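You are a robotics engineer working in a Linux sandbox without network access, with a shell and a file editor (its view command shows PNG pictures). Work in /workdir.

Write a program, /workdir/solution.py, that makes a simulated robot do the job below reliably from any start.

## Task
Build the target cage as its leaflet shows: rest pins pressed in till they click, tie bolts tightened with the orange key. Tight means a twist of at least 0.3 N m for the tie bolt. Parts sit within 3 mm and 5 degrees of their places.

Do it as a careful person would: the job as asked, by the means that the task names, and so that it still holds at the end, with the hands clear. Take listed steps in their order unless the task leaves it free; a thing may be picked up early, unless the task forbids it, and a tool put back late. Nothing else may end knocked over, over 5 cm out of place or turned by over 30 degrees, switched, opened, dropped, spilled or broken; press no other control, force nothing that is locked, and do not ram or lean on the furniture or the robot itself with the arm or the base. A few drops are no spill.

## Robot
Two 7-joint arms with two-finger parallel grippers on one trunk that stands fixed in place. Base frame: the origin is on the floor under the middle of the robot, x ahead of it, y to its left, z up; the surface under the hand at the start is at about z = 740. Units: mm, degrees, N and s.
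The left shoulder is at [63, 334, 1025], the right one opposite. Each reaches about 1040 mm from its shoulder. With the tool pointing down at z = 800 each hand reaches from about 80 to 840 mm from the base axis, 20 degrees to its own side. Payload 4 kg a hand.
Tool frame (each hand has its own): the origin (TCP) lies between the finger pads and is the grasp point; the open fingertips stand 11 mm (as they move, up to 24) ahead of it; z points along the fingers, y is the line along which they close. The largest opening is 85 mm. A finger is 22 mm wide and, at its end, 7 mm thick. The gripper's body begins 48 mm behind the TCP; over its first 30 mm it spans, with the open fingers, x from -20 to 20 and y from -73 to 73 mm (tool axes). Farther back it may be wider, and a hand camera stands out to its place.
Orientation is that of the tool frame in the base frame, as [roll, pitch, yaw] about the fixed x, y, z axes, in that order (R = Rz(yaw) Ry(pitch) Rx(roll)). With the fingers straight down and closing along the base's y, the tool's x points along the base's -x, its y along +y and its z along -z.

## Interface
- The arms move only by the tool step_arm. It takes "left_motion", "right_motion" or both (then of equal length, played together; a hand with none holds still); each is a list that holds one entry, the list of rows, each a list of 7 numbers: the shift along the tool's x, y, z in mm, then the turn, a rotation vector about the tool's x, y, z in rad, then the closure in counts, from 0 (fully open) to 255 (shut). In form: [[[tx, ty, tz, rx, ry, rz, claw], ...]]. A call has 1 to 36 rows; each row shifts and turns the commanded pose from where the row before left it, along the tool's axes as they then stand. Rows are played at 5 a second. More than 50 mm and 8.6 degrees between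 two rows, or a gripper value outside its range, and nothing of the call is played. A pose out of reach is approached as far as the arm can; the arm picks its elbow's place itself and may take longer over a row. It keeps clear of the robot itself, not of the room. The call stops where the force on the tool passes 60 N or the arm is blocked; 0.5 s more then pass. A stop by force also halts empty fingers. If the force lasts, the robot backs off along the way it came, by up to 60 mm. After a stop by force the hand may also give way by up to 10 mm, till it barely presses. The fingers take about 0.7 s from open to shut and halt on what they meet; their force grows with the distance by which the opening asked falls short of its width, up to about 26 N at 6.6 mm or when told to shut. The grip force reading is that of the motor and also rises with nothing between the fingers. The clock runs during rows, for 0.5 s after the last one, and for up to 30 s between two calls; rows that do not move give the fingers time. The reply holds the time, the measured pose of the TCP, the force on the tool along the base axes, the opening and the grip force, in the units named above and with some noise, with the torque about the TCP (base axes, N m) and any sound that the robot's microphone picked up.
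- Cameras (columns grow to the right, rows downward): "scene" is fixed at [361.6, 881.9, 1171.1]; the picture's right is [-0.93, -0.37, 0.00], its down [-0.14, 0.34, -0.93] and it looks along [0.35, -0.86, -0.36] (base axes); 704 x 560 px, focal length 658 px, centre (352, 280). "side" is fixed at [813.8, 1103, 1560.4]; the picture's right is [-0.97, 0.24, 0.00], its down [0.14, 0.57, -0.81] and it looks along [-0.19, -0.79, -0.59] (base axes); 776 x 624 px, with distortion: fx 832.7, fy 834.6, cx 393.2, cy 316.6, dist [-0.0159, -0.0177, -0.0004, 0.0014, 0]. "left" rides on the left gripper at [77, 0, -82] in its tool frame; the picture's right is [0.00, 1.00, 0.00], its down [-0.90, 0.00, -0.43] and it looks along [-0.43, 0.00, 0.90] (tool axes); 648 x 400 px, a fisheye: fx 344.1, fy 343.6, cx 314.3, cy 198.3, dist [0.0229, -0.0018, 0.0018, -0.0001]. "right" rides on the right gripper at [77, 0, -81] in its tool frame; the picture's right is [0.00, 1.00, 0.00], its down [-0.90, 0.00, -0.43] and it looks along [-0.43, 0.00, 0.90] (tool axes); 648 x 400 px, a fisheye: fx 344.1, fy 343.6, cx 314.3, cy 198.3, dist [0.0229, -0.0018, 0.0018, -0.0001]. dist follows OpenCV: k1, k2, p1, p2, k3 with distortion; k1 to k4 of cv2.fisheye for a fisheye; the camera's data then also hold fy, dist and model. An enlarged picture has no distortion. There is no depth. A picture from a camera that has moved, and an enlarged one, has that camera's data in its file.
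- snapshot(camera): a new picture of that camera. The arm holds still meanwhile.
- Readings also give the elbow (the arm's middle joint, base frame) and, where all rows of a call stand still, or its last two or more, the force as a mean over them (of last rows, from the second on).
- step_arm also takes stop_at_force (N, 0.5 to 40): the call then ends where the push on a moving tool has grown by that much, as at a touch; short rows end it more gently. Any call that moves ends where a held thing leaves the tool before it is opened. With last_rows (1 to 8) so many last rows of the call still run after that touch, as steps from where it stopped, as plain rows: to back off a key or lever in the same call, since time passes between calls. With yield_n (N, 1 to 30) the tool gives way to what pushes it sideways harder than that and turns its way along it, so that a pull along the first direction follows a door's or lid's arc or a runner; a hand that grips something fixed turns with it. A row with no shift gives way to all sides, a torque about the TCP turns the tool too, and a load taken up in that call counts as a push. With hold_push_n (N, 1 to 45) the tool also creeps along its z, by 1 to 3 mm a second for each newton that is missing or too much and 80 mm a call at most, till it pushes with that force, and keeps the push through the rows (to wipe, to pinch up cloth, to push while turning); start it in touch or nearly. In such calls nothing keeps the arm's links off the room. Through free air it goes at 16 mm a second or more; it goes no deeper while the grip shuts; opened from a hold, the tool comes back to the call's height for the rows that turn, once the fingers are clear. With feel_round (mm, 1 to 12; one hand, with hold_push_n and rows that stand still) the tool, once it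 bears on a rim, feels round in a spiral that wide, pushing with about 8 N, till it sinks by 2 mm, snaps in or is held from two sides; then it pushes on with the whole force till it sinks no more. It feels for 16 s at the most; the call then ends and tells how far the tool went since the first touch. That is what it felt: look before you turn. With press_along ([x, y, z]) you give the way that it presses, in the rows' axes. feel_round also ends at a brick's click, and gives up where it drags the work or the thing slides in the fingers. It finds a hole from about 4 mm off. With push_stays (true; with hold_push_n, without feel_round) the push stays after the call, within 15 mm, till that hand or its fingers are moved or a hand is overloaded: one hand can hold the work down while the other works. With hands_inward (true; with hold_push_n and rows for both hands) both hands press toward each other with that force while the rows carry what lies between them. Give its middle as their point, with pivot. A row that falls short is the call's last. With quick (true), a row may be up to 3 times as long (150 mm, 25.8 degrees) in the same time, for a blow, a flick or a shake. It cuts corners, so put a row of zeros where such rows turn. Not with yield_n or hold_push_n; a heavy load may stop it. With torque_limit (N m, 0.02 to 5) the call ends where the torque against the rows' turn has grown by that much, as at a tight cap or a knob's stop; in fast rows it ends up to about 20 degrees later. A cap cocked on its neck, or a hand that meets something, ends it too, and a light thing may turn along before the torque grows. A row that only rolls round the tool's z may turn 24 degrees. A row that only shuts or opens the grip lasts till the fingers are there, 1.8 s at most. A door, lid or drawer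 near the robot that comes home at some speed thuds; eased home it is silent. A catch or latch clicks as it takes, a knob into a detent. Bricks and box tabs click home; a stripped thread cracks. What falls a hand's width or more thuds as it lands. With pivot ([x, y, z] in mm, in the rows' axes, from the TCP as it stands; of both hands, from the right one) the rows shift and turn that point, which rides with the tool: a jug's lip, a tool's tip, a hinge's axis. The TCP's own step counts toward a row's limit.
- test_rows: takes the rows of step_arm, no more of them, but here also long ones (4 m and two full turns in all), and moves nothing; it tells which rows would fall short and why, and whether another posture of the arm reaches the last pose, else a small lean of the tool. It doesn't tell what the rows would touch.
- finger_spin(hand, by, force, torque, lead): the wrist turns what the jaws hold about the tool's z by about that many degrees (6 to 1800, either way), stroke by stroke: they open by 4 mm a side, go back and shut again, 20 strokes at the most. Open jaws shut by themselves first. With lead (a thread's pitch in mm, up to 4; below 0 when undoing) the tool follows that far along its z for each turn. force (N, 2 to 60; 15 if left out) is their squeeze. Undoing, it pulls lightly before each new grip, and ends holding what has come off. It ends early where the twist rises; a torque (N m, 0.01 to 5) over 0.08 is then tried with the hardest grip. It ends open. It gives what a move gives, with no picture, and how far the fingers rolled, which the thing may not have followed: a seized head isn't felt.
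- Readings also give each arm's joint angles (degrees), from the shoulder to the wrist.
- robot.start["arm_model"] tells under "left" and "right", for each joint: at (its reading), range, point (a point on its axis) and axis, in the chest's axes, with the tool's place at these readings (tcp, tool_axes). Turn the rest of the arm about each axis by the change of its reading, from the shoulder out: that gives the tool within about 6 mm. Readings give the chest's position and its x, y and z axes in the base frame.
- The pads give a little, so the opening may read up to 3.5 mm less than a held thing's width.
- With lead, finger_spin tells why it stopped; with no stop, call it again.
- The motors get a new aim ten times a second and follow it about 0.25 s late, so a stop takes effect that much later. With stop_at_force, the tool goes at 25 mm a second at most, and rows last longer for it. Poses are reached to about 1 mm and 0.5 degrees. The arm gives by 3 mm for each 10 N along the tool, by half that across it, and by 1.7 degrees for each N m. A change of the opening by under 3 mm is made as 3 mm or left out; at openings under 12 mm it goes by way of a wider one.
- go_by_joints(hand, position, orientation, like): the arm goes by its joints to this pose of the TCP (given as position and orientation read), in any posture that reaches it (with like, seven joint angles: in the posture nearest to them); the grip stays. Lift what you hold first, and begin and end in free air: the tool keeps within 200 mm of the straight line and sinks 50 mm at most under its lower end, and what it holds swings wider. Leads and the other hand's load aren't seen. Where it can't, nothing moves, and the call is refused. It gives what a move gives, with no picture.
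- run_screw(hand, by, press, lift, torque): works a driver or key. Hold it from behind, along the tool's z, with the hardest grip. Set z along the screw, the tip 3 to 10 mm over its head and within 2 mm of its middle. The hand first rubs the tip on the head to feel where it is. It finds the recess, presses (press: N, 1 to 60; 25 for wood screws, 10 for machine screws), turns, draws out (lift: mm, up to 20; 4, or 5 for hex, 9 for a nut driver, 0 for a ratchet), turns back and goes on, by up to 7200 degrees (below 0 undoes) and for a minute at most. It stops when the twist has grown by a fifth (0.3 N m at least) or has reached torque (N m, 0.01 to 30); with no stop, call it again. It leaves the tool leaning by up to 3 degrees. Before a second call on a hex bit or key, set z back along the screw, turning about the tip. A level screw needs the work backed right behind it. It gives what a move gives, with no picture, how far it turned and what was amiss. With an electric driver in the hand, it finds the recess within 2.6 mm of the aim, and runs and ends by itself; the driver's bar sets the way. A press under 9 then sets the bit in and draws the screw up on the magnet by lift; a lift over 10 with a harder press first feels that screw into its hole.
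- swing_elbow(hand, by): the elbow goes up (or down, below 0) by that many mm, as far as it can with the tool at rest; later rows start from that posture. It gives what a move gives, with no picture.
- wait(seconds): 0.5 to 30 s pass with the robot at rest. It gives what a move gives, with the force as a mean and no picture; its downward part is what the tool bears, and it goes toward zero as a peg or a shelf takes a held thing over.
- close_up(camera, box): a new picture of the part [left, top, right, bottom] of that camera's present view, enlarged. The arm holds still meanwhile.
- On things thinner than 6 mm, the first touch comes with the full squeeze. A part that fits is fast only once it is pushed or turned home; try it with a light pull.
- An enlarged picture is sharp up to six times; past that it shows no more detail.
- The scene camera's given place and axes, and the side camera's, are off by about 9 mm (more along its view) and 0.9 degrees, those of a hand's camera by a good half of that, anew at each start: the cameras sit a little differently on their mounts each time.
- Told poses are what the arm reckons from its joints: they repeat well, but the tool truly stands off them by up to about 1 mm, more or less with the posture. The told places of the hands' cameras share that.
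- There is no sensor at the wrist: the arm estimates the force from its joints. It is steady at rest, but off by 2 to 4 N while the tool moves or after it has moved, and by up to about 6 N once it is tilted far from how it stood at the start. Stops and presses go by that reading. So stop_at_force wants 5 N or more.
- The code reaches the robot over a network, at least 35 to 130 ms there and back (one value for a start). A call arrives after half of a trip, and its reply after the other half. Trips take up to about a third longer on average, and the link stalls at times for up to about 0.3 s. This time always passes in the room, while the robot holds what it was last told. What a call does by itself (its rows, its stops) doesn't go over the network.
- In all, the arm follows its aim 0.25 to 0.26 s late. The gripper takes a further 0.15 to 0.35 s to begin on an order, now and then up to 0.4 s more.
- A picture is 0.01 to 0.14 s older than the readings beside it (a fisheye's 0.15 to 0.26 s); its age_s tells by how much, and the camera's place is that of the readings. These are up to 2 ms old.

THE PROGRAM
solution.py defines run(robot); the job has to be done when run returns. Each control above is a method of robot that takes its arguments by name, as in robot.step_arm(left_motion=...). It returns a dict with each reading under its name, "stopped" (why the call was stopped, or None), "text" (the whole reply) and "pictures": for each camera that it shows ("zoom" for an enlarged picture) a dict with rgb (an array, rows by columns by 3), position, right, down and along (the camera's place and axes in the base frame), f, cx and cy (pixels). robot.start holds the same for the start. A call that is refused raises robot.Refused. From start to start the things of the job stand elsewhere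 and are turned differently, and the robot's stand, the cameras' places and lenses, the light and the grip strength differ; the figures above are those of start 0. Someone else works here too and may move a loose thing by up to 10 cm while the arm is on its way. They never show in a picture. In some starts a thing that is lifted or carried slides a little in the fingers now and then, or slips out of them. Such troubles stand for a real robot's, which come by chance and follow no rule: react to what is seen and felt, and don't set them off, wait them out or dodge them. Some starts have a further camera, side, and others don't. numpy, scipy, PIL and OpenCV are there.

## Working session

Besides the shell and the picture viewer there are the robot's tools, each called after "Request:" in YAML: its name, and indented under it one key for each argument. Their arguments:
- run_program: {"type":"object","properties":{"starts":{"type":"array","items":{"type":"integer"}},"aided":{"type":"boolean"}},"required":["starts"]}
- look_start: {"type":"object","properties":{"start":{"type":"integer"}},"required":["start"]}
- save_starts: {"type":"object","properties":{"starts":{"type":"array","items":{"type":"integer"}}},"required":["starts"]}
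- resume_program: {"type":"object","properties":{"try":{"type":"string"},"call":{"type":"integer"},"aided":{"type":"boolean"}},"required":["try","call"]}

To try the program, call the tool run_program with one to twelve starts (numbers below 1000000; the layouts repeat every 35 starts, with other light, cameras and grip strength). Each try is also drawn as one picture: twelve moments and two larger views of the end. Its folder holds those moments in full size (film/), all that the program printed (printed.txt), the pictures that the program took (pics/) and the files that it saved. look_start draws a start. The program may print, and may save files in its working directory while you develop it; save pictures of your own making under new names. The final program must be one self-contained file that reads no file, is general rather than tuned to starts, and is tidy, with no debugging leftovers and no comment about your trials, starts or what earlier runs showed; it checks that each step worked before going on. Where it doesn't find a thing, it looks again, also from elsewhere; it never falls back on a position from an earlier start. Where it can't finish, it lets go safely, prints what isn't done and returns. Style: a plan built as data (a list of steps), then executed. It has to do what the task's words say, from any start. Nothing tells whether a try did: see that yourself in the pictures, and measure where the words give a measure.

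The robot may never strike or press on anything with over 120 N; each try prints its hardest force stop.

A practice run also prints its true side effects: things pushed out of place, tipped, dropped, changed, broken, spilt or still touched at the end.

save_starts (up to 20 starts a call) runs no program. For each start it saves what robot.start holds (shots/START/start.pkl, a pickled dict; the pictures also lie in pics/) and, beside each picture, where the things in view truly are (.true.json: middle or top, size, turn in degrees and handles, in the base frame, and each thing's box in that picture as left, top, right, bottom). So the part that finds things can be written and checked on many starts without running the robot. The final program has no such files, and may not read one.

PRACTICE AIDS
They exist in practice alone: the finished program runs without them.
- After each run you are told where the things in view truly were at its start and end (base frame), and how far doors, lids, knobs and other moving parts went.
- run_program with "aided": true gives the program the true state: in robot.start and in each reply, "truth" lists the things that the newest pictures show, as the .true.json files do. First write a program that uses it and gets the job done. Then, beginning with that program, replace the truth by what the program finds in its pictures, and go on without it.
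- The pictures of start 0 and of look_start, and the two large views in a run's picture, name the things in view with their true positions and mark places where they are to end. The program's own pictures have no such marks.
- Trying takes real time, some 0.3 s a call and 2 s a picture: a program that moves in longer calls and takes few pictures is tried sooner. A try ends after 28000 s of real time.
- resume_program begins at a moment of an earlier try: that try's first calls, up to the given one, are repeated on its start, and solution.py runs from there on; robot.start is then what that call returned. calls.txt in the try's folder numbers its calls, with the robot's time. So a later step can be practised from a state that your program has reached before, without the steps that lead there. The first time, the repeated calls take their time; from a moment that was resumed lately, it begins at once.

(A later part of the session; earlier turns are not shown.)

Request:
run_program:
  starts: [126,127,128,129,131,132,134,135,136,137,138,145]

```text
start 126: the program ran to its end; ended at 1407 s after 667 calls; force stops 0; side effects: none; picture: runs/034_start126/film.png
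truly, at the start (base frame, mm): cage base plate middle [646.0, -29.0, 747.0], turned -88.0 degrees; hexagon post middle [421.0, 193.0, 770.0], turned -40.0 degrees; hexagon post middle [412.0, 142.0, 770.0], turned -142.0 degrees; hexagon post middle [573.0, 238.0, 770.0], turned 104.0 degrees; hexagon post middle [502.0, 87.0, 751.0], turned -5.0 degrees; hexagon post middle [713.0, 185.0, 770.0], turned -99.0 degrees; hexagon post middle [445.0, 238.0, 770.0], turned -171.0 degrees; hexagon post middle [766.0, 282.0, 770.0], turned 113.0 degrees; hexagon post middle [598.0, 106.0, 770.0], turned 66.0 degrees; long cage bar middle [413.0, -25.0, 748.0], turned -86.0 degrees; short cage bar middle [458.0, -163.0, 748.0], turned 176.0 degrees; long cage bar middle [468.0, -30.0, 748.0], turned -90.0 degrees; short cage bar middle [535.0, 13.0, 748.0], turned -64.0 degrees; tie bolt middle [628.0, -224.0, 814.0], turned -89.0 degrees; tie bolt middle [629.0, -288.0, 814.0], turned -89.0 degrees; tie bolt middle [688.0, -223.0, 814.0], turned -89.0 degrees
truly, at the end (base frame, mm): cage base plate middle [638.0, -31.0, 747.0], turned -88.0 degrees; hexagon post middle [677.0, -110.0, 837.0], turned -88.0 degrees; hexagon post middle [605.0, -112.0, 837.0], turned 151.0 degrees; hexagon post middle [605.0, -112.0, 776.0], turned 34.0 degrees; hexagon post middle [600.0, 48.0, 837.0], turned -88.0 degrees; hexagon post middle [677.0, -110.0, 776.0], turned -89.0 degrees; hexagon post middle [672.0, 50.0, 837.0], turned 151.0 degrees; hexagon post middle [600.0, 48.0, 776.0], turned 152.0 degrees; hexagon post middle [672.0, 50.0, 776.0], turned 32.0 degrees; long cage bar middle [675.0, -30.0, 807.0], turned -88.0 degrees; short cage bar middle [636.0, 49.0, 868.0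], turned -179.0 degrees; long cage bar middle [602.0, -32.0, 807.0], turned -88.0 degrees; short cage bar middle [641.0, -110.0, 868.0], turned 1.0 degrees; tie bolt middle [605.0, -112.0, 815.0], turned -61.0 degrees; tie bolt middle [677.0, -110.0, 815.0], turned -72.0 degrees; tie bolt middle [672.0, 50.0, 815.0], turned -41.0 degrees
The cage is built and its bolts are tight.

start 127: the program ran to its end; ended at 2503 s after 1490 calls; force stops 0; side effects: none; picture: runs/034_start127/film.png
truly, at the start (base frame, mm): cage base plate middle [680.0, -98.0, 747.0], turned -87.0 degrees; hexagon post middle [462.0, 25.0, 770.0], turned -161.0 degrees; hexagon post middle [454.0, 148.0, 770.0], turned 119.0 degrees; hexagon post middle [511.0, 80.0, 770.0], turned -123.0 degrees; hexagon post middle [437.0, 94.0, 770.0], turned 121.0 degrees; hexagon post middle [803.0, 203.0, 770.0], turned -142.0 degrees; hexagon post middle [768.0, -151.0, 770.0], turned -102.0 degrees; hexagon post middle [651.0, 40.0, 770.0], turned 57.0 degrees; hexagon post middle [731.0, 38.0, 770.0], turned -32.0 degrees; long cage bar middle [441.0, -110.0, 748.0], turned -107.0 degrees; short cage bar middle [589.0, -140.0, 748.0], turned -92.0 degrees; long cage bar middle [517.0, -84.0, 748.0], turned -89.0 degrees; short cage bar middle [587.0, 4.0, 748.0], turned -92.0 degrees; tie bolt middle [589.0, -251.0, 814.0], turned -91.0 degrees; tie bolt middle [588.0, -315.0, 814.0], turned -91.0 degrees; tie bolt middle [649.0, -252.0, 814.0], turned -91.0 degrees
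truly, at the end (base frame, mm): cage base plate middle [673.0, -97.0, 747.0], turned -87.0 degrees; hexagon post middle [705.0, -15.0, 837.0], turned 153.0 degrees; hexagon post middle [633.0, -19.0, 776.0], turned -92.0 degrees; hexagon post middle [714.0, -175.0, 776.0], turned 153.0 degrees; hexagon post middle [641.0, -178.0, 837.0], turned 154.0 degrees; hexagon post middle [641.0, -179.0, 776.0], turned 148.0 degrees; hexagon post middle [705.0, -15.0, 776.0], turned -89.0 degrees; hexagon post middle [713.0, -175.0, 837.0], turned 32.0 degrees; hexagon post middle [633.0, -19.0, 837.0], turned -88.0 degrees; long cage bar middle [709.0, -95.0, 807.0], turned -87.0 degrees; short cage bar middle [669.0, -17.0, 868.0], turned 3.0 degrees; long cage bar middle [637.0, -99.0, 807.0], turned -87.0 degrees; short cage bar middle [677.0, -176.0, 868.0], turned 3.0 degrees; tie bolt middle [633.0, -19.0, 815.0], turned -144.0 degrees; tie bolt middle [713.0, -175.0, 815.0], turned -32.0 degrees; tie bolt middle [641.0, -179.0, 815.0], turned -158.0 degrees
press in a rest pin (1 of 3): the short bar has slipped out of the fingers
stand a lower post (3 of 4): the fingers did not get the short bar
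lay a long bar (2 of 2): the post has slipped out of the fingers
stand a lower post (3 of 4): the fingers did not get the short bar
stand a lower post (3 of 4): the post has slipped out of the fingers
lay a long bar (2 of 2): the long bar has slipped out of the fingers
The cage is built and its bolts are tight.

start 128: the program ran to its end; ended at 1397 s after 677 calls; force stops 0; side effects: none; picture: runs/034_start128/film.png
truly, at the start (base frame, mm): cage base plate middle [667.0, -30.0, 747.0], turned -95.0 degrees; hexagon post middle [398.0, 100.0, 770.0], turned 83.0 degrees; hexagon post middle [502.0, 240.0, 770.0], turned 10.0 degrees; hexagon post middle [445.0, 226.0, 770.0], turned -97.0 degrees; hexagon post middle [563.0, 95.0, 770.0], turned 1.0 degrees; hexagon post middle [375.0, 222.0, 770.0], turned 85.0 degrees; hexagon post middle [612.0, 246.0, 770.0], turned -153.0 degrees; hexagon post middle [393.0, 149.0, 770.0], turned -136.0 degrees; hexagon post middle [445.0, 109.0, 770.0], turned -101.0 degrees; long cage bar middle [410.0, -45.0, 748.0], turned 89.0 degrees; short cage bar middle [546.0, -91.0, 748.0], turned -99.0 degrees; long cage bar middle [474.0, -22.0, 748.0], turned -87.0 degrees; short cage bar middle [526.0, 38.0, 748.0], turned -90.0 degrees; tie bolt middle [581.0, -237.0, 814.0], turned -87.0 degrees; tie bolt middle [584.0, -301.0, 814.0], turned -87.0 degrees; tie bolt middle [641.0, -234.0, 814.0], turned -87.0 degrees
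truly, at the end (base frame, mm): cage base plate middle [659.0, -34.0, 747.0], turned -96.0 degrees; hexagon post middle [631.0, 49.0, 837.0], turned 23.0 degrees; hexagon post middle [687.0, -117.0, 776.0], turned 25.0 degrees; hexagon post middle [703.0, 42.0, 837.0], turned -95.0 degrees; hexagon post middle [704.0, 42.0, 776.0], turned 24.0 degrees; hexagon post middle [687.0, -117.0, 837.0], turned 23.0 degrees; hexagon post middle [615.0, -110.0, 776.0], turned 142.0 degrees; hexagon post middle [615.0, -110.0, 837.0], turned 142.0 degrees; hexagon post middle [631.0, 49.0, 776.0], turned -96.0 degrees; long cage bar middle [623.0, -31.0, 807.0], turned 84.0 degrees; short cage bar middle [667.0, 46.0, 868.0], turned 174.0 degrees; long cage bar middle [695.0, -37.0, 807.0], turned -96.0 degrees; short cage bar middle [651.0, -113.0, 868.0], turned 174.0 degrees; tie bolt middle [615.0, -110.0, 815.0], turned -154.0 degrees; tie bolt middle [703.0, 42.0, 815.0], turned -155.0 degrees; tie bolt middle [687.0, -117.0, 815.0], turned -151.0 degrees
stand a lower post (4 of 4): something is in the way of the fingers
lay a long bar (1 of 2): the long bar has slipped out of the fingers
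The cage is built and its bolts are tight.

start 129: the program ran to its end; ended at 1560 s after 747 calls; force stops 0; side effects: none; picture: runs/034_start129/film.png
truly, at the start (base frame, mm): cage base plate middle [711.0, 55.0, 747.0], turned -89.0 degrees; hexagon post middle [622.0, 187.0, 770.0], turned -6.0 degrees; hexagon post middle [690.0, 188.0, 770.0], turned -179.0 degrees; hexagon post middle [529.0, 335.0, 770.0], turned 134.0 degrees; hexagon post middle [846.0, 358.0, 770.0], turned 135.0 degrees; hexagon post middle [842.0, 258.0, 751.0], turned -72.0 degrees; hexagon post middle [817.0, -28.0, 770.0], turned 16.0 degrees; hexagon post middle [756.0, 180.0, 756.0], turned -1.0 degrees; hexagon post middle [684.0, 352.0, 751.0], turned -37.0 degrees; long cage bar middle [511.0, 44.0, 748.0], turned -91.0 degrees; short cage bar middle [626.0, 2.0, 748.0], turned -90.0 degrees; long cage bar middle [569.0, 23.0, 748.0], turned -81.0 degrees; short cage bar middle [504.0, 205.0, 748.0], turned 2.0 degrees; tie bolt middle [651.0, -121.0, 814.0], turned -87.0 degrees; tie bolt middle [655.0, -185.0, 814.0], turned -87.0 degrees; tie bolt middle [711.0, -117.0, 814.0], turned -87.0 degrees
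truly, at the end (base frame, mm): cage base plate middle [701.0, 58.0, 747.0], turned -88.0 degrees; hexagon post middle [667.0, -23.0, 837.0], turned 33.0 degrees; hexagon post middle [662.0, 137.0, 776.0], turned 150.0 degrees; hexagon post middle [662.0, 137.0, 837.0], turned 153.0 degrees; hexagon post middle [735.0, 140.0, 776.0], turned 152.0 degrees; hexagon post middle [740.0, -20.0, 776.0], turned -88.0 degrees; hexagon post middle [740.0, -20.0, 837.0], turned 32.0 degrees; hexagon post middle [734.0, 140.0, 837.0], turned -88.0 degrees; hexagon post middle [667.0, -23.0, 776.0], turned 151.0 degrees; long cage bar middle [664.0, 57.0, 807.0], turned -88.0 degrees; short cage bar middle [698.0, 139.0, 868.0], turned 2.0 degrees; long cage bar middle [737.0, 60.0, 807.0], turned -88.0 degrees; short cage bar middle [703.0, -21.0, 868.0], turned 2.0 degrees; tie bolt middle [734.0, 139.0, 815.0], turned -69.0 degrees; tie bolt middle [662.0, 137.0, 815.0], turned -65.0 degrees; tie bolt middle [739.0, -21.0, 815.0], turned -17.0 degrees
press in a rest pin (1 of 3): the post can't be brought to its place as it sits in the fingers
stand a lower post (4 of 4): the post can't be brought to its place as it sits in the fingers
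The cage is built and its bolts are tight.

start 131: the program ran to its end; ended at 1390 s after 731 calls; force stops 0; side effects: none; picture: runs/034_start131/film.png
truly, at the start (base frame, mm): cage base plate middle [718.0, 42.0, 747.0], turned -86.0 degrees; hexagon post middle [510.0, 201.0, 770.0], turned -173.0 degrees; hexagon post middle [480.0, -95.0, 770.0], turned 146.0 degrees; hexagon post middle [746.0, 173.0, 770.0], turned 3.0 degrees; hexagon post middle [810.0, 106.0, 770.0], turned 6.0 degrees; hexagon post middle [536.0, 345.0, 770.0], turned -103.0 degrees; hexagon post middle [687.0, 205.0, 770.0], turned -2.0 degrees; hexagon post middle [655.0, 205.0, 751.0], turned -179.0 degrees; hexagon post middle [547.0, 287.0, 770.0], turned 64.0 degrees; long cage bar middle [516.0, 65.0, 748.0], turned -83.0 degrees; short cage bar middle [623.0, 10.0, 748.0], turned -86.0 degrees; long cage bar middle [574.0, 89.0, 748.0], turned -87.0 degrees; short cage bar middle [626.0, 137.0, 748.0], turned -90.0 degrees; tie bolt middle [692.0, -128.0, 814.0], turned -87.0 degrees; tie bolt middle [695.0, -192.0, 814.0], turned -87.0 degrees; tie bolt middle [752.0, -125.0, 814.0], turned -87.0 degrees
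truly, at the end (base frame, mm): cage base plate middle [709.0, 49.0, 747.0], turned -85.0 degrees; hexagon post middle [666.0, 125.0, 837.0], turned 155.0 degrees; hexagon post middle [680.0, -34.0, 837.0], turned 154.0 degrees; hexagon post middle [752.0, -28.0, 776.0], turned 35.0 degrees; hexagon post middle [666.0, 125.0, 776.0], turned 38.0 degrees; hexagon post middle [738.0, 131.0, 776.0], turned -86.0 degrees; hexagon post middle [680.0, -34.0, 776.0], turned 33.0 degrees; hexagon post middle [752.0, -27.0, 837.0], turned 154.0 degrees; hexagon post middle [738.0, 132.0, 837.0], turned 34.0 degrees; long cage bar middle [745.0, 52.0, 807.0], turned -85.0 degrees; short cage bar middle [702.0, 129.0, 868.0], turned 5.0 degrees; long cage bar middle [673.0, 46.0, 807.0], turned -85.0 degrees; short cage bar middle [716.0, -30.0, 868.0], turned 5.0 degrees; tie bolt middle [666.0, 125.0, 815.0], turned -57.0 degrees; tie bolt middle [752.0, -28.0, 815.0], turned 106.0 degrees; tie bolt middle [738.0, 132.0, 815.0], turned -124.0 degrees
drop in a tie bolt (1 of 4): the tie bolt has slipped out of the fingers
drop in a tie bolt (2 of 4): the tie bolt has slipped out of the fingers
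The cage is built and its bolts are tight.

start 132: the program ran to its end; ended at 1576 s after 719 calls; force stops 0; side effects: none; picture: runs/034_start132/film.png
truly, at the start (base frame, mm): cage base plate middle [624.0, 1.0, 747.0], turned -97.0 degrees; hexagon post middle [447.0, 169.0, 770.0], turned -151.0 degrees; hexagon post middle [448.0, 109.0, 770.0], turned 167.0 degrees; hexagon post middle [707.0, 250.0, 770.0], turned -88.0 degrees; hexagon post middle [385.0, 184.0, 770.0], turned -139.0 degrees; hexagon post middle [535.0, 253.0, 770.0], turned 79.0 degrees; hexagon post middle [607.0, 249.0, 770.0], turned 130.0 degrees; hexagon post middle [801.0, 270.0, 770.0], turned -72.0 degrees; hexagon post middle [447.0, 240.0, 770.0], turned 173.0 degrees; long cage bar middle [403.0, 10.0, 748.0], turned -89.0 degrees; short cage bar middle [505.0, -157.0, 748.0], turned 1.0 degrees; long cage bar middle [477.0, -26.0, 748.0], turned -85.0 degrees; short cage bar middle [530.0, 60.0, 748.0], turned -90.0 degrees; tie bolt middle [618.0, -234.0, 814.0], turned -93.0 degrees; tie bolt middle [615.0, -298.0, 814.0], turned -93.0 degrees; tie bolt middle [678.0, -236.0, 814.0], turned -93.0 degrees
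truly, at the end (base frame, mm): cage base plate middle [617.0, -5.0, 747.0], turned -98.0 degrees; hexagon post middle [570.0, -79.0, 776.0], turned 143.0 degrees; hexagon post middle [593.0, 80.0, 776.0], turned -96.0 degrees; hexagon post middle [665.0, 70.0, 837.0], turned -98.0 degrees; hexagon post middle [570.0, -78.0, 837.0], turned 141.0 degrees; hexagon post middle [665.0, 70.0, 776.0], turned 22.0 degrees; hexagon post middle [642.0, -88.0, 837.0], turned -158.0 degrees; hexagon post middle [642.0, -89.0, 776.0], turned -98.0 degrees; hexagon post middle [593.0, 80.0, 837.0], turned 142.0 degrees; long cage bar middle [581.0, 1.0, 807.0], turned -98.0 degrees; short cage bar middle [606.0, -83.0, 868.0], turned -8.0 degrees; long cage bar middle [654.0, -10.0, 807.0], turned -98.0 degrees; short cage bar middle [629.0, 75.0, 868.0], turned -8.0 degrees; tie bolt middle [665.0, 69.0, 815.0], turned -74.0 degrees; tie bolt middle [642.0, -89.0, 815.0], turned -156.0 degrees; tie bolt middle [593.0, 80.0, 815.0], turned -34.0 degrees
press in a rest pin (3 of 3): the rest pin has slipped out of the fingers
lay a long bar (2 of 2): the long bar has slipped out of the fingers
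drop in a tie bolt (4 of 4): the tie bolt has slipped out of the fingers
The cage is built and its bolts are tight.

start 134: the program ran to its end; ended at 1340 s after 666 calls; force stops 0; side effects: none; picture: runs/034_start134/film.png
truly, at the start (base frame, mm): cage base plate middle [668.0, 50.0, 747.0], turned 93.0 degrees; hexagon post middle [861.0, 332.0, 770.0], turned -47.0 degrees; hexagon post middle [565.0, -40.0, 770.0], turned 74.0 degrees; hexagon post middle [521.0, 345.0, 770.0], turned -15.0 degrees; hexagon post middle [676.0, 193.0, 770.0], turned 110.0 degrees; hexagon post middle [584.0, 183.0, 770.0], turned 175.0 degrees; hexagon post middle [654.0, 351.0, 770.0], turned -95.0 degrees; hexagon post middle [794.0, 301.0, 770.0], turned 130.0 degrees; hexagon post middle [630.0, 182.0, 770.0], turned 85.0 degrees; long cage bar middle [468.0, 8.0, 748.0], turned -93.0 degrees; short cage bar middle [567.0, 76.0, 748.0], turned 98.0 degrees; long cage bar middle [518.0, 70.0, 748.0], turned -90.0 degrees; short cage bar middle [455.0, 291.0, 748.0], turned -69.0 degrees; tie bolt middle [606.0, -137.0, 814.0], turned -86.0 degrees; tie bolt middle [610.0, -201.0, 814.0], turned -86.0 degrees; tie bolt middle [666.0, -133.0, 814.0], turned -86.0 degrees
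truly, at the end (base frame, mm): cage base plate middle [661.0, 54.0, 747.0], turned 92.0 degrees; hexagon post middle [693.0, 135.0, 837.0], turned -32.0 degrees; hexagon post middle [700.0, -24.0, 837.0], turned 93.0 degrees; hexagon post middle [621.0, 133.0, 837.0], turned -26.0 degrees; hexagon post middle [628.0, -27.0, 776.0], turned 94.0 degrees; hexagon post middle [628.0, -27.0, 837.0], turned -146.0 degrees; hexagon post middle [694.0, 136.0, 776.0], turned -149.0 degrees; hexagon post middle [700.0, -25.0, 776.0], turned 92.0 degrees; hexagon post middle [621.0, 133.0, 776.0], turned 92.0 degrees; long cage bar middle [697.0, 55.0, 807.0], turned -88.0 degrees; short cage bar middle [664.0, -26.0, 868.0], turned -178.0 degrees; long cage bar middle [624.0, 53.0, 807.0], turned -88.0 degrees; short cage bar middle [657.0, 134.0, 868.0], turned 2.0 degrees; tie bolt middle [694.0, 136.0, 815.0], turned -70.0 degrees; tie bolt middle [700.0, -24.0, 815.0], turned -82.0 degrees; tie bolt middle [622.0, 133.0, 815.0], turned -68.0 degrees
The cage is built and its bolts are tight.

start 135: the program ran to its end; ended at 1440 s after 711 calls; force stops 0; side effects: none; picture: runs/034_start135/film.png
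truly, at the start (base frame, mm): cage base plate middle [624.0, -76.0, 747.0], turned -98.0 degrees; hexagon post middle [769.0, 111.0, 770.0], turned -154.0 degrees; hexagon post middle [641.0, 202.0, 770.0], turned -171.0 degrees; hexagon post middle [369.0, 44.0, 770.0], turned -161.0 degrees; hexagon post middle [726.0, 83.0, 770.0], turned 92.0 degrees; hexagon post middle [407.0, 132.0, 770.0], turned -86.0 degrees; hexagon post middle [426.0, 181.0, 770.0], turned -99.0 degrees; hexagon post middle [510.0, 202.0, 770.0], turned -85.0 degrees; hexagon post middle [654.0, 37.0, 759.0], turned 144.0 degrees; long cage bar middle [421.0, -54.0, 748.0], turned -87.0 degrees; short cage bar middle [526.0, -148.0, 748.0], turned -90.0 degrees; long cage bar middle [478.0, -113.0, 748.0], turned -88.0 degrees; short cage bar middle [526.0, -12.0, 748.0], turned -90.0 degrees; tie bolt middle [608.0, -286.0, 814.0], turned -86.0 degrees; tie bolt middle [612.0, -349.0, 814.0], turned -86.0 degrees; tie bolt middle [668.0, -282.0, 814.0], turned -86.0 degrees
truly, at the end (base frame, mm): cage base plate middle [618.0, -80.0, 747.0], turned -99.0 degrees; hexagon post middle [569.0, -153.0, 837.0], turned 141.0 degrees; hexagon post middle [596.0, 5.0, 837.0], turned -159.0 degrees; hexagon post middle [640.0, -165.0, 837.0], turned 141.0 degrees; hexagon post middle [667.0, -7.0, 837.0], turned 141.0 degrees; hexagon post middle [641.0, -165.0, 776.0], turned -100.0 degrees; hexagon post middle [595.0, 5.0, 776.0], turned -100.0 degrees; hexagon post middle [667.0, -7.0, 776.0], turned -99.0 degrees; hexagon post middle [569.0, -153.0, 776.0], turned -100.0 degrees; long cage bar middle [654.0, -86.0, 807.0], turned -100.0 degrees; short cage bar middle [605.0,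 -159.0, 868.0], turned 171.0 degrees; long cage bar middle [582.0, -74.0, 807.0], turned -100.0 degrees; short cage bar middle [631.0, -1.0, 868.0], turned -10.0 degrees; tie bolt middle [640.0, -165.0, 815.0], turned -47.0 degrees; tie bolt middle [569.0, -153.0, 815.0], turned -138.0 degrees; tie bolt middle [596.0, 5.0, 815.0], turned -39.0 degrees
tighten a tie bolt (3 of 4): the key does not come out of the bolt
The cage is built and its bolts are tight.

start 136: the program ran to its end; ended at 1464 s after 686 calls; force stops 0; side effects: none; picture: runs/034_start136/film.png
truly, at the start (base frame, mm): cage base plate middle [631.0, -35.0, 747.0], turned -76.0 degrees; hexagon post middle [435.0, 116.0, 770.0], turned 140.0 degrees; hexagon post middle [392.0, 162.0, 770.0], turned 79.0 degrees; hexagon post middle [463.0, 218.0, 770.0], turned 157.0 degrees; hexagon post middle [559.0, 146.0, 776.0], turned -90.0 degrees; hexagon post middle [400.0, 231.0, 770.0], turned -1.0 degrees; hexagon post middle [657.0, 253.0, 759.0], turned 163.0 degrees; hexagon post middle [804.0, 215.0, 770.0], turned 91.0 degrees; hexagon post middle [553.0, 245.0, 770.0], turned 161.0 degrees; long cage bar middle [414.0, -40.0, 748.0], turned -84.0 degrees; short cage bar middle [518.0, -107.0, 748.0], turned -86.0 degrees; long cage bar middle [468.0, -30.0, 748.0], turned -90.0 degrees; short cage bar middle [518.0, 51.0, 748.0], turned -90.0 degrees; tie bolt middle [633.0, -218.0, 814.0], turned -89.0 degrees; tie bolt middle [634.0, -282.0, 814.0], turned -89.0 degrees; tie bolt middle [693.0, -217.0, 814.0], turned -89.0 degrees
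truly, at the end (base frame, mm): cage base plate middle [624.0, -37.0, 747.0], turned -77.0 degrees; hexagon post middle [641.0, 49.0, 837.0], turned 163.0 degrees; hexagon post middle [607.0, -123.0, 837.0], turned 162.0 degrees; hexagon post middle [571.0, 33.0, 776.0], turned 41.0 degrees; hexagon post middle [607.0, -123.0, 776.0], turned -79.0 degrees; hexagon post middle [571.0, 33.0, 837.0], turned -80.0 degrees; hexagon post middle [677.0, -106.0, 837.0], turned 44.0 degrees; hexagon post middle [677.0, -106.0, 776.0], turned 43.0 degrees; hexagon post middle [641.0, 49.0, 776.0], turned 164.0 degrees; long cage bar middle [659.0, -29.0, 807.0], turned -77.0 degrees; short cage bar middle [606.0, 41.0, 868.0], turned 13.0 degrees; long cage bar middle [589.0, -45.0, 807.0], turned -77.0 degrees; short cage bar middle [642.0, -115.0, 868.0], turned 13.0 degrees; tie bolt middle [607.0, -123.0, 815.0], turned -151.0 degrees; tie bolt middle [641.0, 49.0, 815.0], turned -150.0 degrees; tie bolt middle [677.0, -106.0, 815.0], turned -143.0 degrees
stand a lower post (1 of 4): the post has slipped out of the fingers
The cage is built and its bolts are tight.

start 137: the program ran to its end; ended at 1438 s after 721 calls; force stops 0; side effects: none; picture: runs/034_start137/film.png
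truly, at the start (base frame, mm): cage base plate middle [641.0, -59.0, 747.0], turned -97.0 degrees; hexagon post middle [801.0, 221.0, 770.0], turned -12.0 degrees; hexagon post middle [404.0, 199.0, 770.0], turned 127.0 degrees; hexagon post middle [438.0, 156.0, 751.0], turned -93.0 degrees; hexagon post middle [559.0, 146.0, 776.0], turned -90.0 degrees; hexagon post middle [456.0, 252.0, 770.0], turned -31.0 degrees; hexagon post middle [593.0, 250.0, 770.0], turned 103.0 degrees; hexagon post middle [432.0, 122.0, 770.0], turned 28.0 degrees; hexagon post middle [685.0, 96.0, 770.0], turned 169.0 degrees; long cage bar middle [385.0, 1.0, 748.0], turned -91.0 degrees; short cage bar middle [534.0, -129.0, 748.0], turned -94.0 degrees; long cage bar middle [471.0, -43.0, 748.0], turned -93.0 degrees; short cage bar middle [535.0, -4.0, 748.0], turned 76.0 degrees; tie bolt middle [562.0, -233.0, 814.0], turned -87.0 degrees; tie bolt middle [565.0, -297.0, 814.0], turned -87.0 degrees; tie bolt middle [622.0, -230.0, 814.0], turned -87.0 degrees
truly, at the end (base frame, mm): cage base plate middle [633.0, -60.0, 747.0], turned -98.0 degrees; hexagon post middle [587.0, -134.0, 837.0], turned -100.0 degrees; hexagon post middle [608.0, 24.0, 776.0], turned 142.0 degrees; hexagon post middle [608.0, 24.0, 837.0], turned 141.0 degrees; hexagon post middle [680.0, 15.0, 776.0], turned -98.0 degrees; hexagon post middle [659.0, -144.0, 776.0], turned -98.0 degrees; hexagon post middle [658.0, -144.0, 837.0], turned 22.0 degrees; hexagon post middle [587.0, -134.0, 776.0], turned 21.0 degrees; hexagon post middle [680.0, 15.0, 837.0], turned 143.0 degrees; long cage bar middle [669.0, -64.0, 807.0], turned -98.0 degrees; short cage bar middle [644.0, 20.0, 868.0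], turned -7.0 degrees; long cage bar middle [597.0, -55.0, 807.0], turned -98.0 degrees; short cage bar middle [622.0, -139.0, 868.0], turned -8.0 degrees; tie bolt middle [658.0, -144.0, 815.0], turned -55.0 degrees; tie bolt middle [609.0, 24.0, 815.0], turned -49.0 degrees; tie bolt middle [680.0, 15.0, 815.0], turned -30.0 degrees
press in a rest pin (2 of 3): the rest pin has slipped out of the fingers
The cage is built and its bolts are tight.

start 138: the program ran to its end; ended at 2318 s after 1013 calls; force stops 0; side effects: none; picture: runs/034_start138/film.png
truly, at the start (base frame, mm): cage base plate middle [638.0, 101.0, 747.0], turned -86.0 degrees; hexagon post middle [446.0, 331.0, 770.0], turned -36.0 degrees; hexagon post middle [501.0, 296.0, 776.0], turned -90.0 degrees; hexagon post middle [733.0, 381.0, 770.0], turned 156.0 degrees; hexagon post middle [559.0, 296.0, 776.0], turned -90.0 degrees; hexagon post middle [386.0, 325.0, 770.0], turned 102.0 degrees; hexagon post middle [586.0, 399.0, 770.0], turned 70.0 degrees; hexagon post middle [655.0, 239.0, 751.0], turned 173.0 degrees; hexagon post middle [408.0, 384.0, 770.0], turned 75.0 degrees; long cage bar middle [384.0, -67.0, 748.0], turned 101.0 degrees; short cage bar middle [511.0, 72.0, 748.0], turned -84.0 degrees; long cage bar middle [459.0, 113.0, 748.0], turned 90.0 degrees; short cage bar middle [518.0, 208.0, 748.0], turned -90.0 degrees; tie bolt middle [646.0, -68.0, 814.0], turned -89.0 degrees; tie bolt middle [647.0, -132.0, 814.0], turned -89.0 degrees; tie bolt middle [706.0, -67.0, 814.0], turned -89.0 degrees
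truly, at the end (base frame, mm): cage base plate middle [631.0, 106.0, 747.0], turned -86.0 degrees; hexagon post middle [589.0, 183.0, 837.0], turned -85.0 degrees; hexagon post middle [601.0, 23.0, 776.0], turned -85.0 degrees; hexagon post middle [673.0, 29.0, 776.0], turned 155.0 degrees; hexagon post middle [661.0, 188.0, 837.0], turned -86.0 degrees; hexagon post middle [601.0, 24.0, 837.0], turned 154.0 degrees; hexagon post middle [661.0, 188.0, 776.0], turned 155.0 degrees; hexagon post middle [673.0, 29.0, 837.0], turned 155.0 degrees; hexagon post middle [589.0, 183.0, 776.0], turned 35.0 degrees; long cage bar middle [667.0, 109.0, 807.0], turned 94.0 degrees; short cage bar middle [637.0, 26.0, 868.0], turned 4.0 degrees; long cage bar middle [595.0, 103.0, 807.0], turned 94.0 degrees; short cage bar middle [625.0, 186.0, 868.0], turned 4.0 degrees; tie bolt middle [673.0, 29.0, 815.0], turned -103.0 degrees; tie bolt middle [661.0, 188.0, 815.0], turned -87.0 degrees; tie bolt middle [589.0, 183.0, 815.0], turned -67.0 degrees
tighten a tie bolt (2 of 4): the key does not find the bolt's recess
tighten a tie bolt (2 of 4): the key does not go into its place
The cage is built and its bolts are tight.

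start 145: the program ran to its end; ended at 2859 s after 1348 calls; force stops 0; side effects: none; picture: runs/034_start145/film.png
truly, at the start (base frame, mm): cage base plate middle [693.0, 122.0, 747.0], turned -96.0 degrees; hexagon post middle [748.0, 397.0, 770.0], turned -140.0 degrees; hexagon post middle [438.0, -2.0, 770.0], turned 46.0 degrees; hexagon post middle [586.0, 243.0, 770.0], turned -110.0 degrees; hexagon post middle [449.0, 400.0, 770.0], turned 155.0 degrees; hexagon post middle [584.0, 401.0, 770.0], turned -96.0 degrees; hexagon post middle [494.0, -1.0, 770.0], turned 174.0 degrees; hexagon post middle [855.0, 385.0, 770.0], turned -99.0 degrees; hexagon post middle [746.0, 235.0, 759.0], turned -33.0 degrees; long cage bar middle [470.0, 124.0, 748.0], turned -91.0 degrees; short cage bar middle [593.0, 143.0, 748.0], turned 82.0 degrees; long cage bar middle [530.0, 127.0, 748.0], turned -82.0 degrees; short cage bar middle [450.0, 314.0, 748.0], turned 98.0 degrees; tie bolt middle [595.0, -70.0, 814.0], turned -87.0 degrees; tie bolt middle [598.0, -134.0, 814.0], turned -87.0 degrees; tie bolt middle [655.0, -67.0, 814.0], turned -87.0 degrees
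truly, at the end (base frame, mm): cage base plate middle [693.0, 123.0, 747.0], turned -96.0 degrees; hexagon post middle [737.0, 198.0, 837.0], turned 143.0 degrees; hexagon post middle [737.0, 198.0, 776.0], turned 24.0 degrees; hexagon post middle [649.0, 47.0, 776.0], turned -96.0 degrees; hexagon post middle [666.0, 206.0, 776.0], turned 144.0 degrees; hexagon post middle [666.0, 206.0, 837.0], turned -96.0 degrees; hexagon post middle [648.0, 47.0, 837.0], turned 144.0 degrees; hexagon post middle [720.0, 39.0, 776.0], turned -96.0 degrees; hexagon post middle [720.0, 39.0, 837.0], turned 144.0 degrees; long cage bar middle [657.0, 126.0, 807.0], turned -96.0 degrees; short cage bar middle [684.0, 43.0, 868.0], turned 174.0 degrees; long cage bar middle [729.0, 118.0, 807.0], turned -96.0 degrees; short cage bar middle [701.0, 202.0, 868.0], turned 174.0 degrees; tie bolt middle [644.0, 203.0, 816.0], turned -12.0 degrees; tie bolt middle [720.0, 39.0, 819.0], turned -50.0 degrees; tie bolt middle [737.0, 198.0, 819.0], turned -33.0 degrees
press in a rest pin (1 of 3): the post has slipped out of the fingers
stand an upper post (2 of 4): the post does not go into its place
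lay a short bar (1 of 2): the short bar has slipped out of the fingers
drop in a tie bolt (3 of 4): the tie bolt has slipped out of the fingers
drop in a tie bolt (3 of 4): the tie bolt is not where it was put
take stock after a surprise: not to be found: tie bolt
take stock after a surprise: not to be found: tie bolt
take stock after a surprise: not to be found: tie bolt
drop in a tie bolt (3 of 4): the fingers did not get the tie bolt
drop in a tie bolt (4 of 4): there is no way to bring a tie bolt to its place
take stock after a surprise: not to be found: tie bolt
Not done: take stock after a surprise; drop in a tie bolt (4 of 4); tighten a tie bolt (1 of 4); tighten a tie bolt (2 of 4); tighten a tie bolt (3 of 4); tighten a tie bolt (4 of 4)
```

```bash
cd /workdir; ls runs/034_start145 runs/034_start145/film; ls runs/034_start145/pics | wc -l; cat runs/034_start145/printed.txt; head -c 1500 runs/034_start145/calls.txt; ls runs/034_start145/pics | tail -5
```

```text
runs/034_start145:
calls.txt
film
film.png
pics
printed.txt
solution.py

runs/034_start145/film:
00_0s.png
01_54s.png
02_135s.png
03_232s.png
04_363s.png
05_557s.png
06_856s.png
07_1061s.png
08_1360s.png
09_1746s.png
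10_2323s.png
11_2859s.png
746
press in a rest pin (1 of 3): the post has slipped out of the fingers
stand an upper post (2 of 4): the post does not go into its place
lay a short bar (1 of 2): the short bar has slipped out of the fingers
drop in a tie bolt (3 of 4): the tie bolt has slipped out of the fingers
drop in a tie bolt (3 of 4): the tie bolt is not where it was put
take stock after a surprise: not to be found: tie bolt
take stock after a surprise: not to be found: tie bolt
take stock after a surprise: not to be found: tie bolt
drop in a tie bolt (3 of 4): the fingers did not get the tie bolt
drop in a tie bolt (4 of 4): there is no way to bring a tie bolt to its place
take stock after a surprise: not to be found: tie bolt
Not done: take stock after a surprise; drop in a tie bolt (4 of 4); tighten a tie bolt (1 of 4); tighten a tie bolt (2 of 4); tighten a tie bolt (3 of 4); tighten a tie bolt (4 of 4)
1 1.4 s test_rows
2 3.0 s step_arm
3 10.5 s go_by_joints
4 19.1 s go_by_joints
5 19.7 s test_rows
6 24.7 s step_arm
7 24.7 s close_up
8 25.2 s test_rows
9 26.8 s step_arm
10 26.9 s close_up
11 27.4 s test_rows
12 30.0 s step_arm
13 30.1 s close_up
14 30.6 s test_rows
15 35.1 s step_arm
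16 35.2 s close_up
17 35.7 s test_rows
18 37.5 s step_arm
19 37.5 s close_up
20 38.4 s test_rows
21 43.0 s step_arm
22 43.3 s test_rows
23 47.7 s step_arm
24 47.8 s close_up
25 48.2 s test_rows
26 50.2 s step_arm
27 50.2 s close_up
28 50.8 s test_rows
29 53.0 s step_arm
30 53.1 s close_up
31 53.7 s test_rows
32 56.8 s step_arm
33 56.9 s close_up
34 57.5 s test_rows
35 59.8 s step_arm
36 59.9 s close_up
37 60.5 s test_rows
38 62.3 s step_arm
39 62.4 s snapshot
40 62.6 s test_rows
41 65.1 s step_arm
42 65.2 s snapshot
43 65.6 s test_rows
44 69.4 s step_arm
45 69.5 s snapshot
46 69.8 s test_rows
47 73.2 s step_arm
48 73.3 s snapshot
49 73.5 s test_rows
50 76.3 s step_arm
51 76.4 s snapshot
52 76.6 s test_rows
53 76.7 s test_rows
54 78.5 s step_arm
55 87.3 s go_by_joints
56 87.5 s test_rows
57 91.4 s step_arm
58 91.5 s snapshot
59 91.8 s test_rows
60 95.9 s step_arm
61 96.1 s test_rows
62 100.1 s step_arm
63 100.2 s snapshot
64 100.4 s test_rows
65 103.0 s step_arm
66 103.0 s snapshot
67 103.2 s test_rows
68 106.0 s step_arm
69 106.1 s snapshot
70 106.3 s test_rows
71 110.0 s step_arm
72 110.1 s snapshot
73 128.0 s test_rows
74 131.2 s step_arm
75 131.3 s close_up
76 131.8 s test_rows
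77 134.7 s st991_right.png
994_right.json
994_right.png
999_left.json
999_left.png
```

View /workdir/runs/034_start145/film.png

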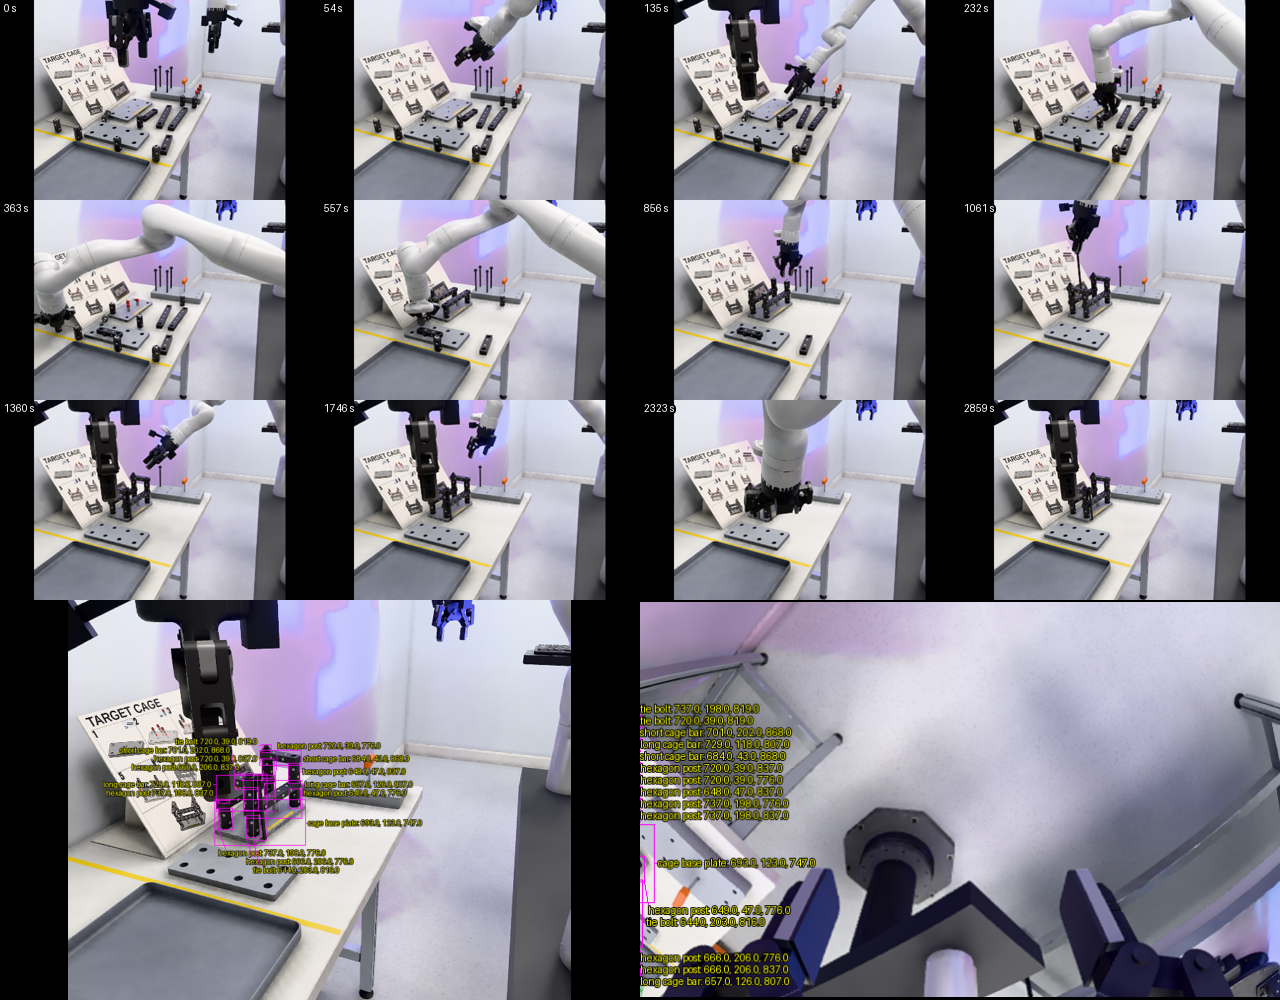

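```bash
cd /workdir; awk '$2>930 && $2<1200' runs/034_start145/calls.txt | tr '\n' ';' | cut -c1-5000; echo; ls runs/034_start145/pics | grep png | sort -n | awk -F_ '$1>560 && $1<760' | tr '\n' ' '
```

```text
685 931.1 s step_arm;686 931.2 s close_up;687 931.3 s close_up;688 932.2 s test_rows;689 932.3 s test_rows;690 934.3 s step_arm;691 934.4 s close_up;692 935.7 s step_arm;693 938.1 s step_arm;694 939.5 s step_arm;695 941.6 s step_arm;696 941.9 s test_rows;697 945.5 s step_arm;698 945.6 s close_up;699 946.2 s close_up;700 947.3 s step_arm;701 948.7 s step_arm;702 956.5 s step_arm;703 959.1 s step_arm;704 959.9 s step_arm;705 961.1 s step_arm;706 962.6 s step_arm;707 962.7 s close_up;708 962.8 s close_up;709 963.4 s test_rows;710 963.6 s test_rows;711 966.5 s step_arm;712 966.6 s close_up;713 967.9 s step_arm;714 970.4 s step_arm;715 971.8 s step_arm;716 974.0 s step_arm;717 974.2 s test_rows;718 977.0 s step_arm;719 977.1 s close_up;720 977.7 s close_up;721 978.9 s step_arm;722 980.2 s step_arm;723 988.0 s step_arm;724 990.6 s step_arm;725 991.4 s step_arm;726 993.0 s step_arm;727 994.6 s step_arm;728 994.7 s close_up;729 994.8 s close_up;730 995.3 s test_rows;731 995.4 s test_rows;732 997.4 s step_arm;733 997.5 s close_up;734 998.7 s step_arm;735 1001.1 s step_arm;736 1002.5 s step_arm;737 1004.2 s step_arm;738 1005.6 s step_arm;739 1007.0 s step_arm;740 1007.2 s test_rows;741 1010.0 s step_arm;742 1010.1 s snapshot;743 1010.3 s test_rows;744 1013.4 s step_arm;745 1013.5 s snapshot;746 1013.6 s test_rows;747 1016.1 s step_arm;748 1016.2 s snapshot;749 1016.4 s test_rows;750 1019.4 s step_arm;751 1019.5 s snapshot;752 1022.5 s test_rows;753 1022.7 s test_rows;754 1025.2 s step_arm;755 1025.3 s close_up;756 1026.6 s step_arm;757 1029.0 s step_arm;758 1030.2 s step_arm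;759 1032.4 s step_arm;760 1032.7 s test_rows;761 1036.3 s step_arm;762 1036.4 s close_up;763 1037.0 s close_up;764 1038.2 s step_arm;765 1039.6 s step_arm;766 1041.5 s step_arm;767 1042.9 s step_arm;768 1044.4 s step_arm;769 1044.5 s close_up;770 1045.2 s close_up;771 1046.4 s step_arm;772 1047.8 s step_arm;773 1049.5 s step_arm;774 1050.9 s step_arm;775 1052.4 s step_arm;776 1052.5 s close_up;777 1053.2 s close_up;778 1054.4 s step_arm;779 1055.9 s step_arm;780 1057.6 s step_arm;781 1059.1 s step_arm;782 1060.6 s step_arm;783 1060.6 s close_up;784 1061.4 s close_up;785 1062.6 s step_arm;786 1063.9 s step_arm;787 1065.7 s step_arm;788 1067.2 s step_arm;789 1068.6 s step_arm;790 1068.7 s close_up;791 1069.4 s close_up;792 1070.6 s step_arm;793 1072.0 s step_arm;794 1073.8 s step_arm;795 1075.2 s step_arm;796 1076.7 s step_arm;797 1076.8 s close_up;798 1077.6 s close_up;799 1078.8 s step_arm;800 1080.2 s step_arm;801 1082.0 s step_arm;802 1083.5 s step_arm;803 1085.1 s step_arm;804 1085.2 s close_up;805 1085.9 s close_up;806 1087.1 s step_arm;807 1088.5 s step_arm;808 1090.2 s step_arm;809 1091.7 s step_arm;810 1093.1 s step_arm;811 1093.2 s close_up;812 1093.9 s close_up;813 1096.0 s step_arm;814 1096.1 s close_up;815 1102.0 s close_up;816 1103.2 s step_arm;817 1104.6 s step_arm;818 1106.5 s step_arm;819 1107.9 s step_arm;820 1109.6 s step_arm;821 1109.7 s close_up;822 1116.0 s close_up;823 1116.5 s test_rows;824 1118.6 s step_arm;825 1118.7 s close_up;826 1124.8 s close_up;827 1126.0 s step_arm;828 1127.4 s step_arm;829 1135.2 s step_arm;830 1137.2 s step_arm;831 1143.2 s step_arm;832 1144.6 s step_arm;833 1144.7 s close_up;834 1151.2 s close_up;835 1152.4 s step_arm;836 1153.8 s step_arm;837 1161.6 s step_arm;838 1163.5 s step_arm;839 1169.5 s step_arm;840 1171.2 s step_arm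;841 1171.3 s close_up;842 1177.9 s close_up;843 1179.0 s step_arm;844 1180.4 s step_arm;845 1188.2 s step_arm;846 1190.0 s step_arm;847 1196.0 s step_arm;848 1197.7 s step_arm;849 1197.8 s close_up;

564_zoom.png 565_zoom.png 570_zoom.png 571_zoom.png 576_zoom.png 577_zoom.png 583_zoom.png 584_zoom.png 590_zoom.png 593_zoom.png 599_zoom.png 604_left.png 607_left.png 610_left.png 613_left.png 617_zoom.png 624_zoom.png 625_zoom.png 631_zoom.png 632_zoom.png 637_zoom.png 644_zoom.png 645_zoom.png 651_zoom.png 652_zoom.png 656_zoom.png 663_zoom.png 664_zoom.png 674_zoom.png 675_zoom.png 679_zoom.png 690_left.png 693_left.png 696_left.png 699_left.png 703_zoom.png 711_zoom.png 712_zoom.png 718_zoom.png 719_zoom.png 723_zoom.png 730_zoom.png 731_zoom.png 737_zoom.png 738_zoom.png 742_zoom.png 749_zoom.png 750_zoom.png 759_zoom.png 
```

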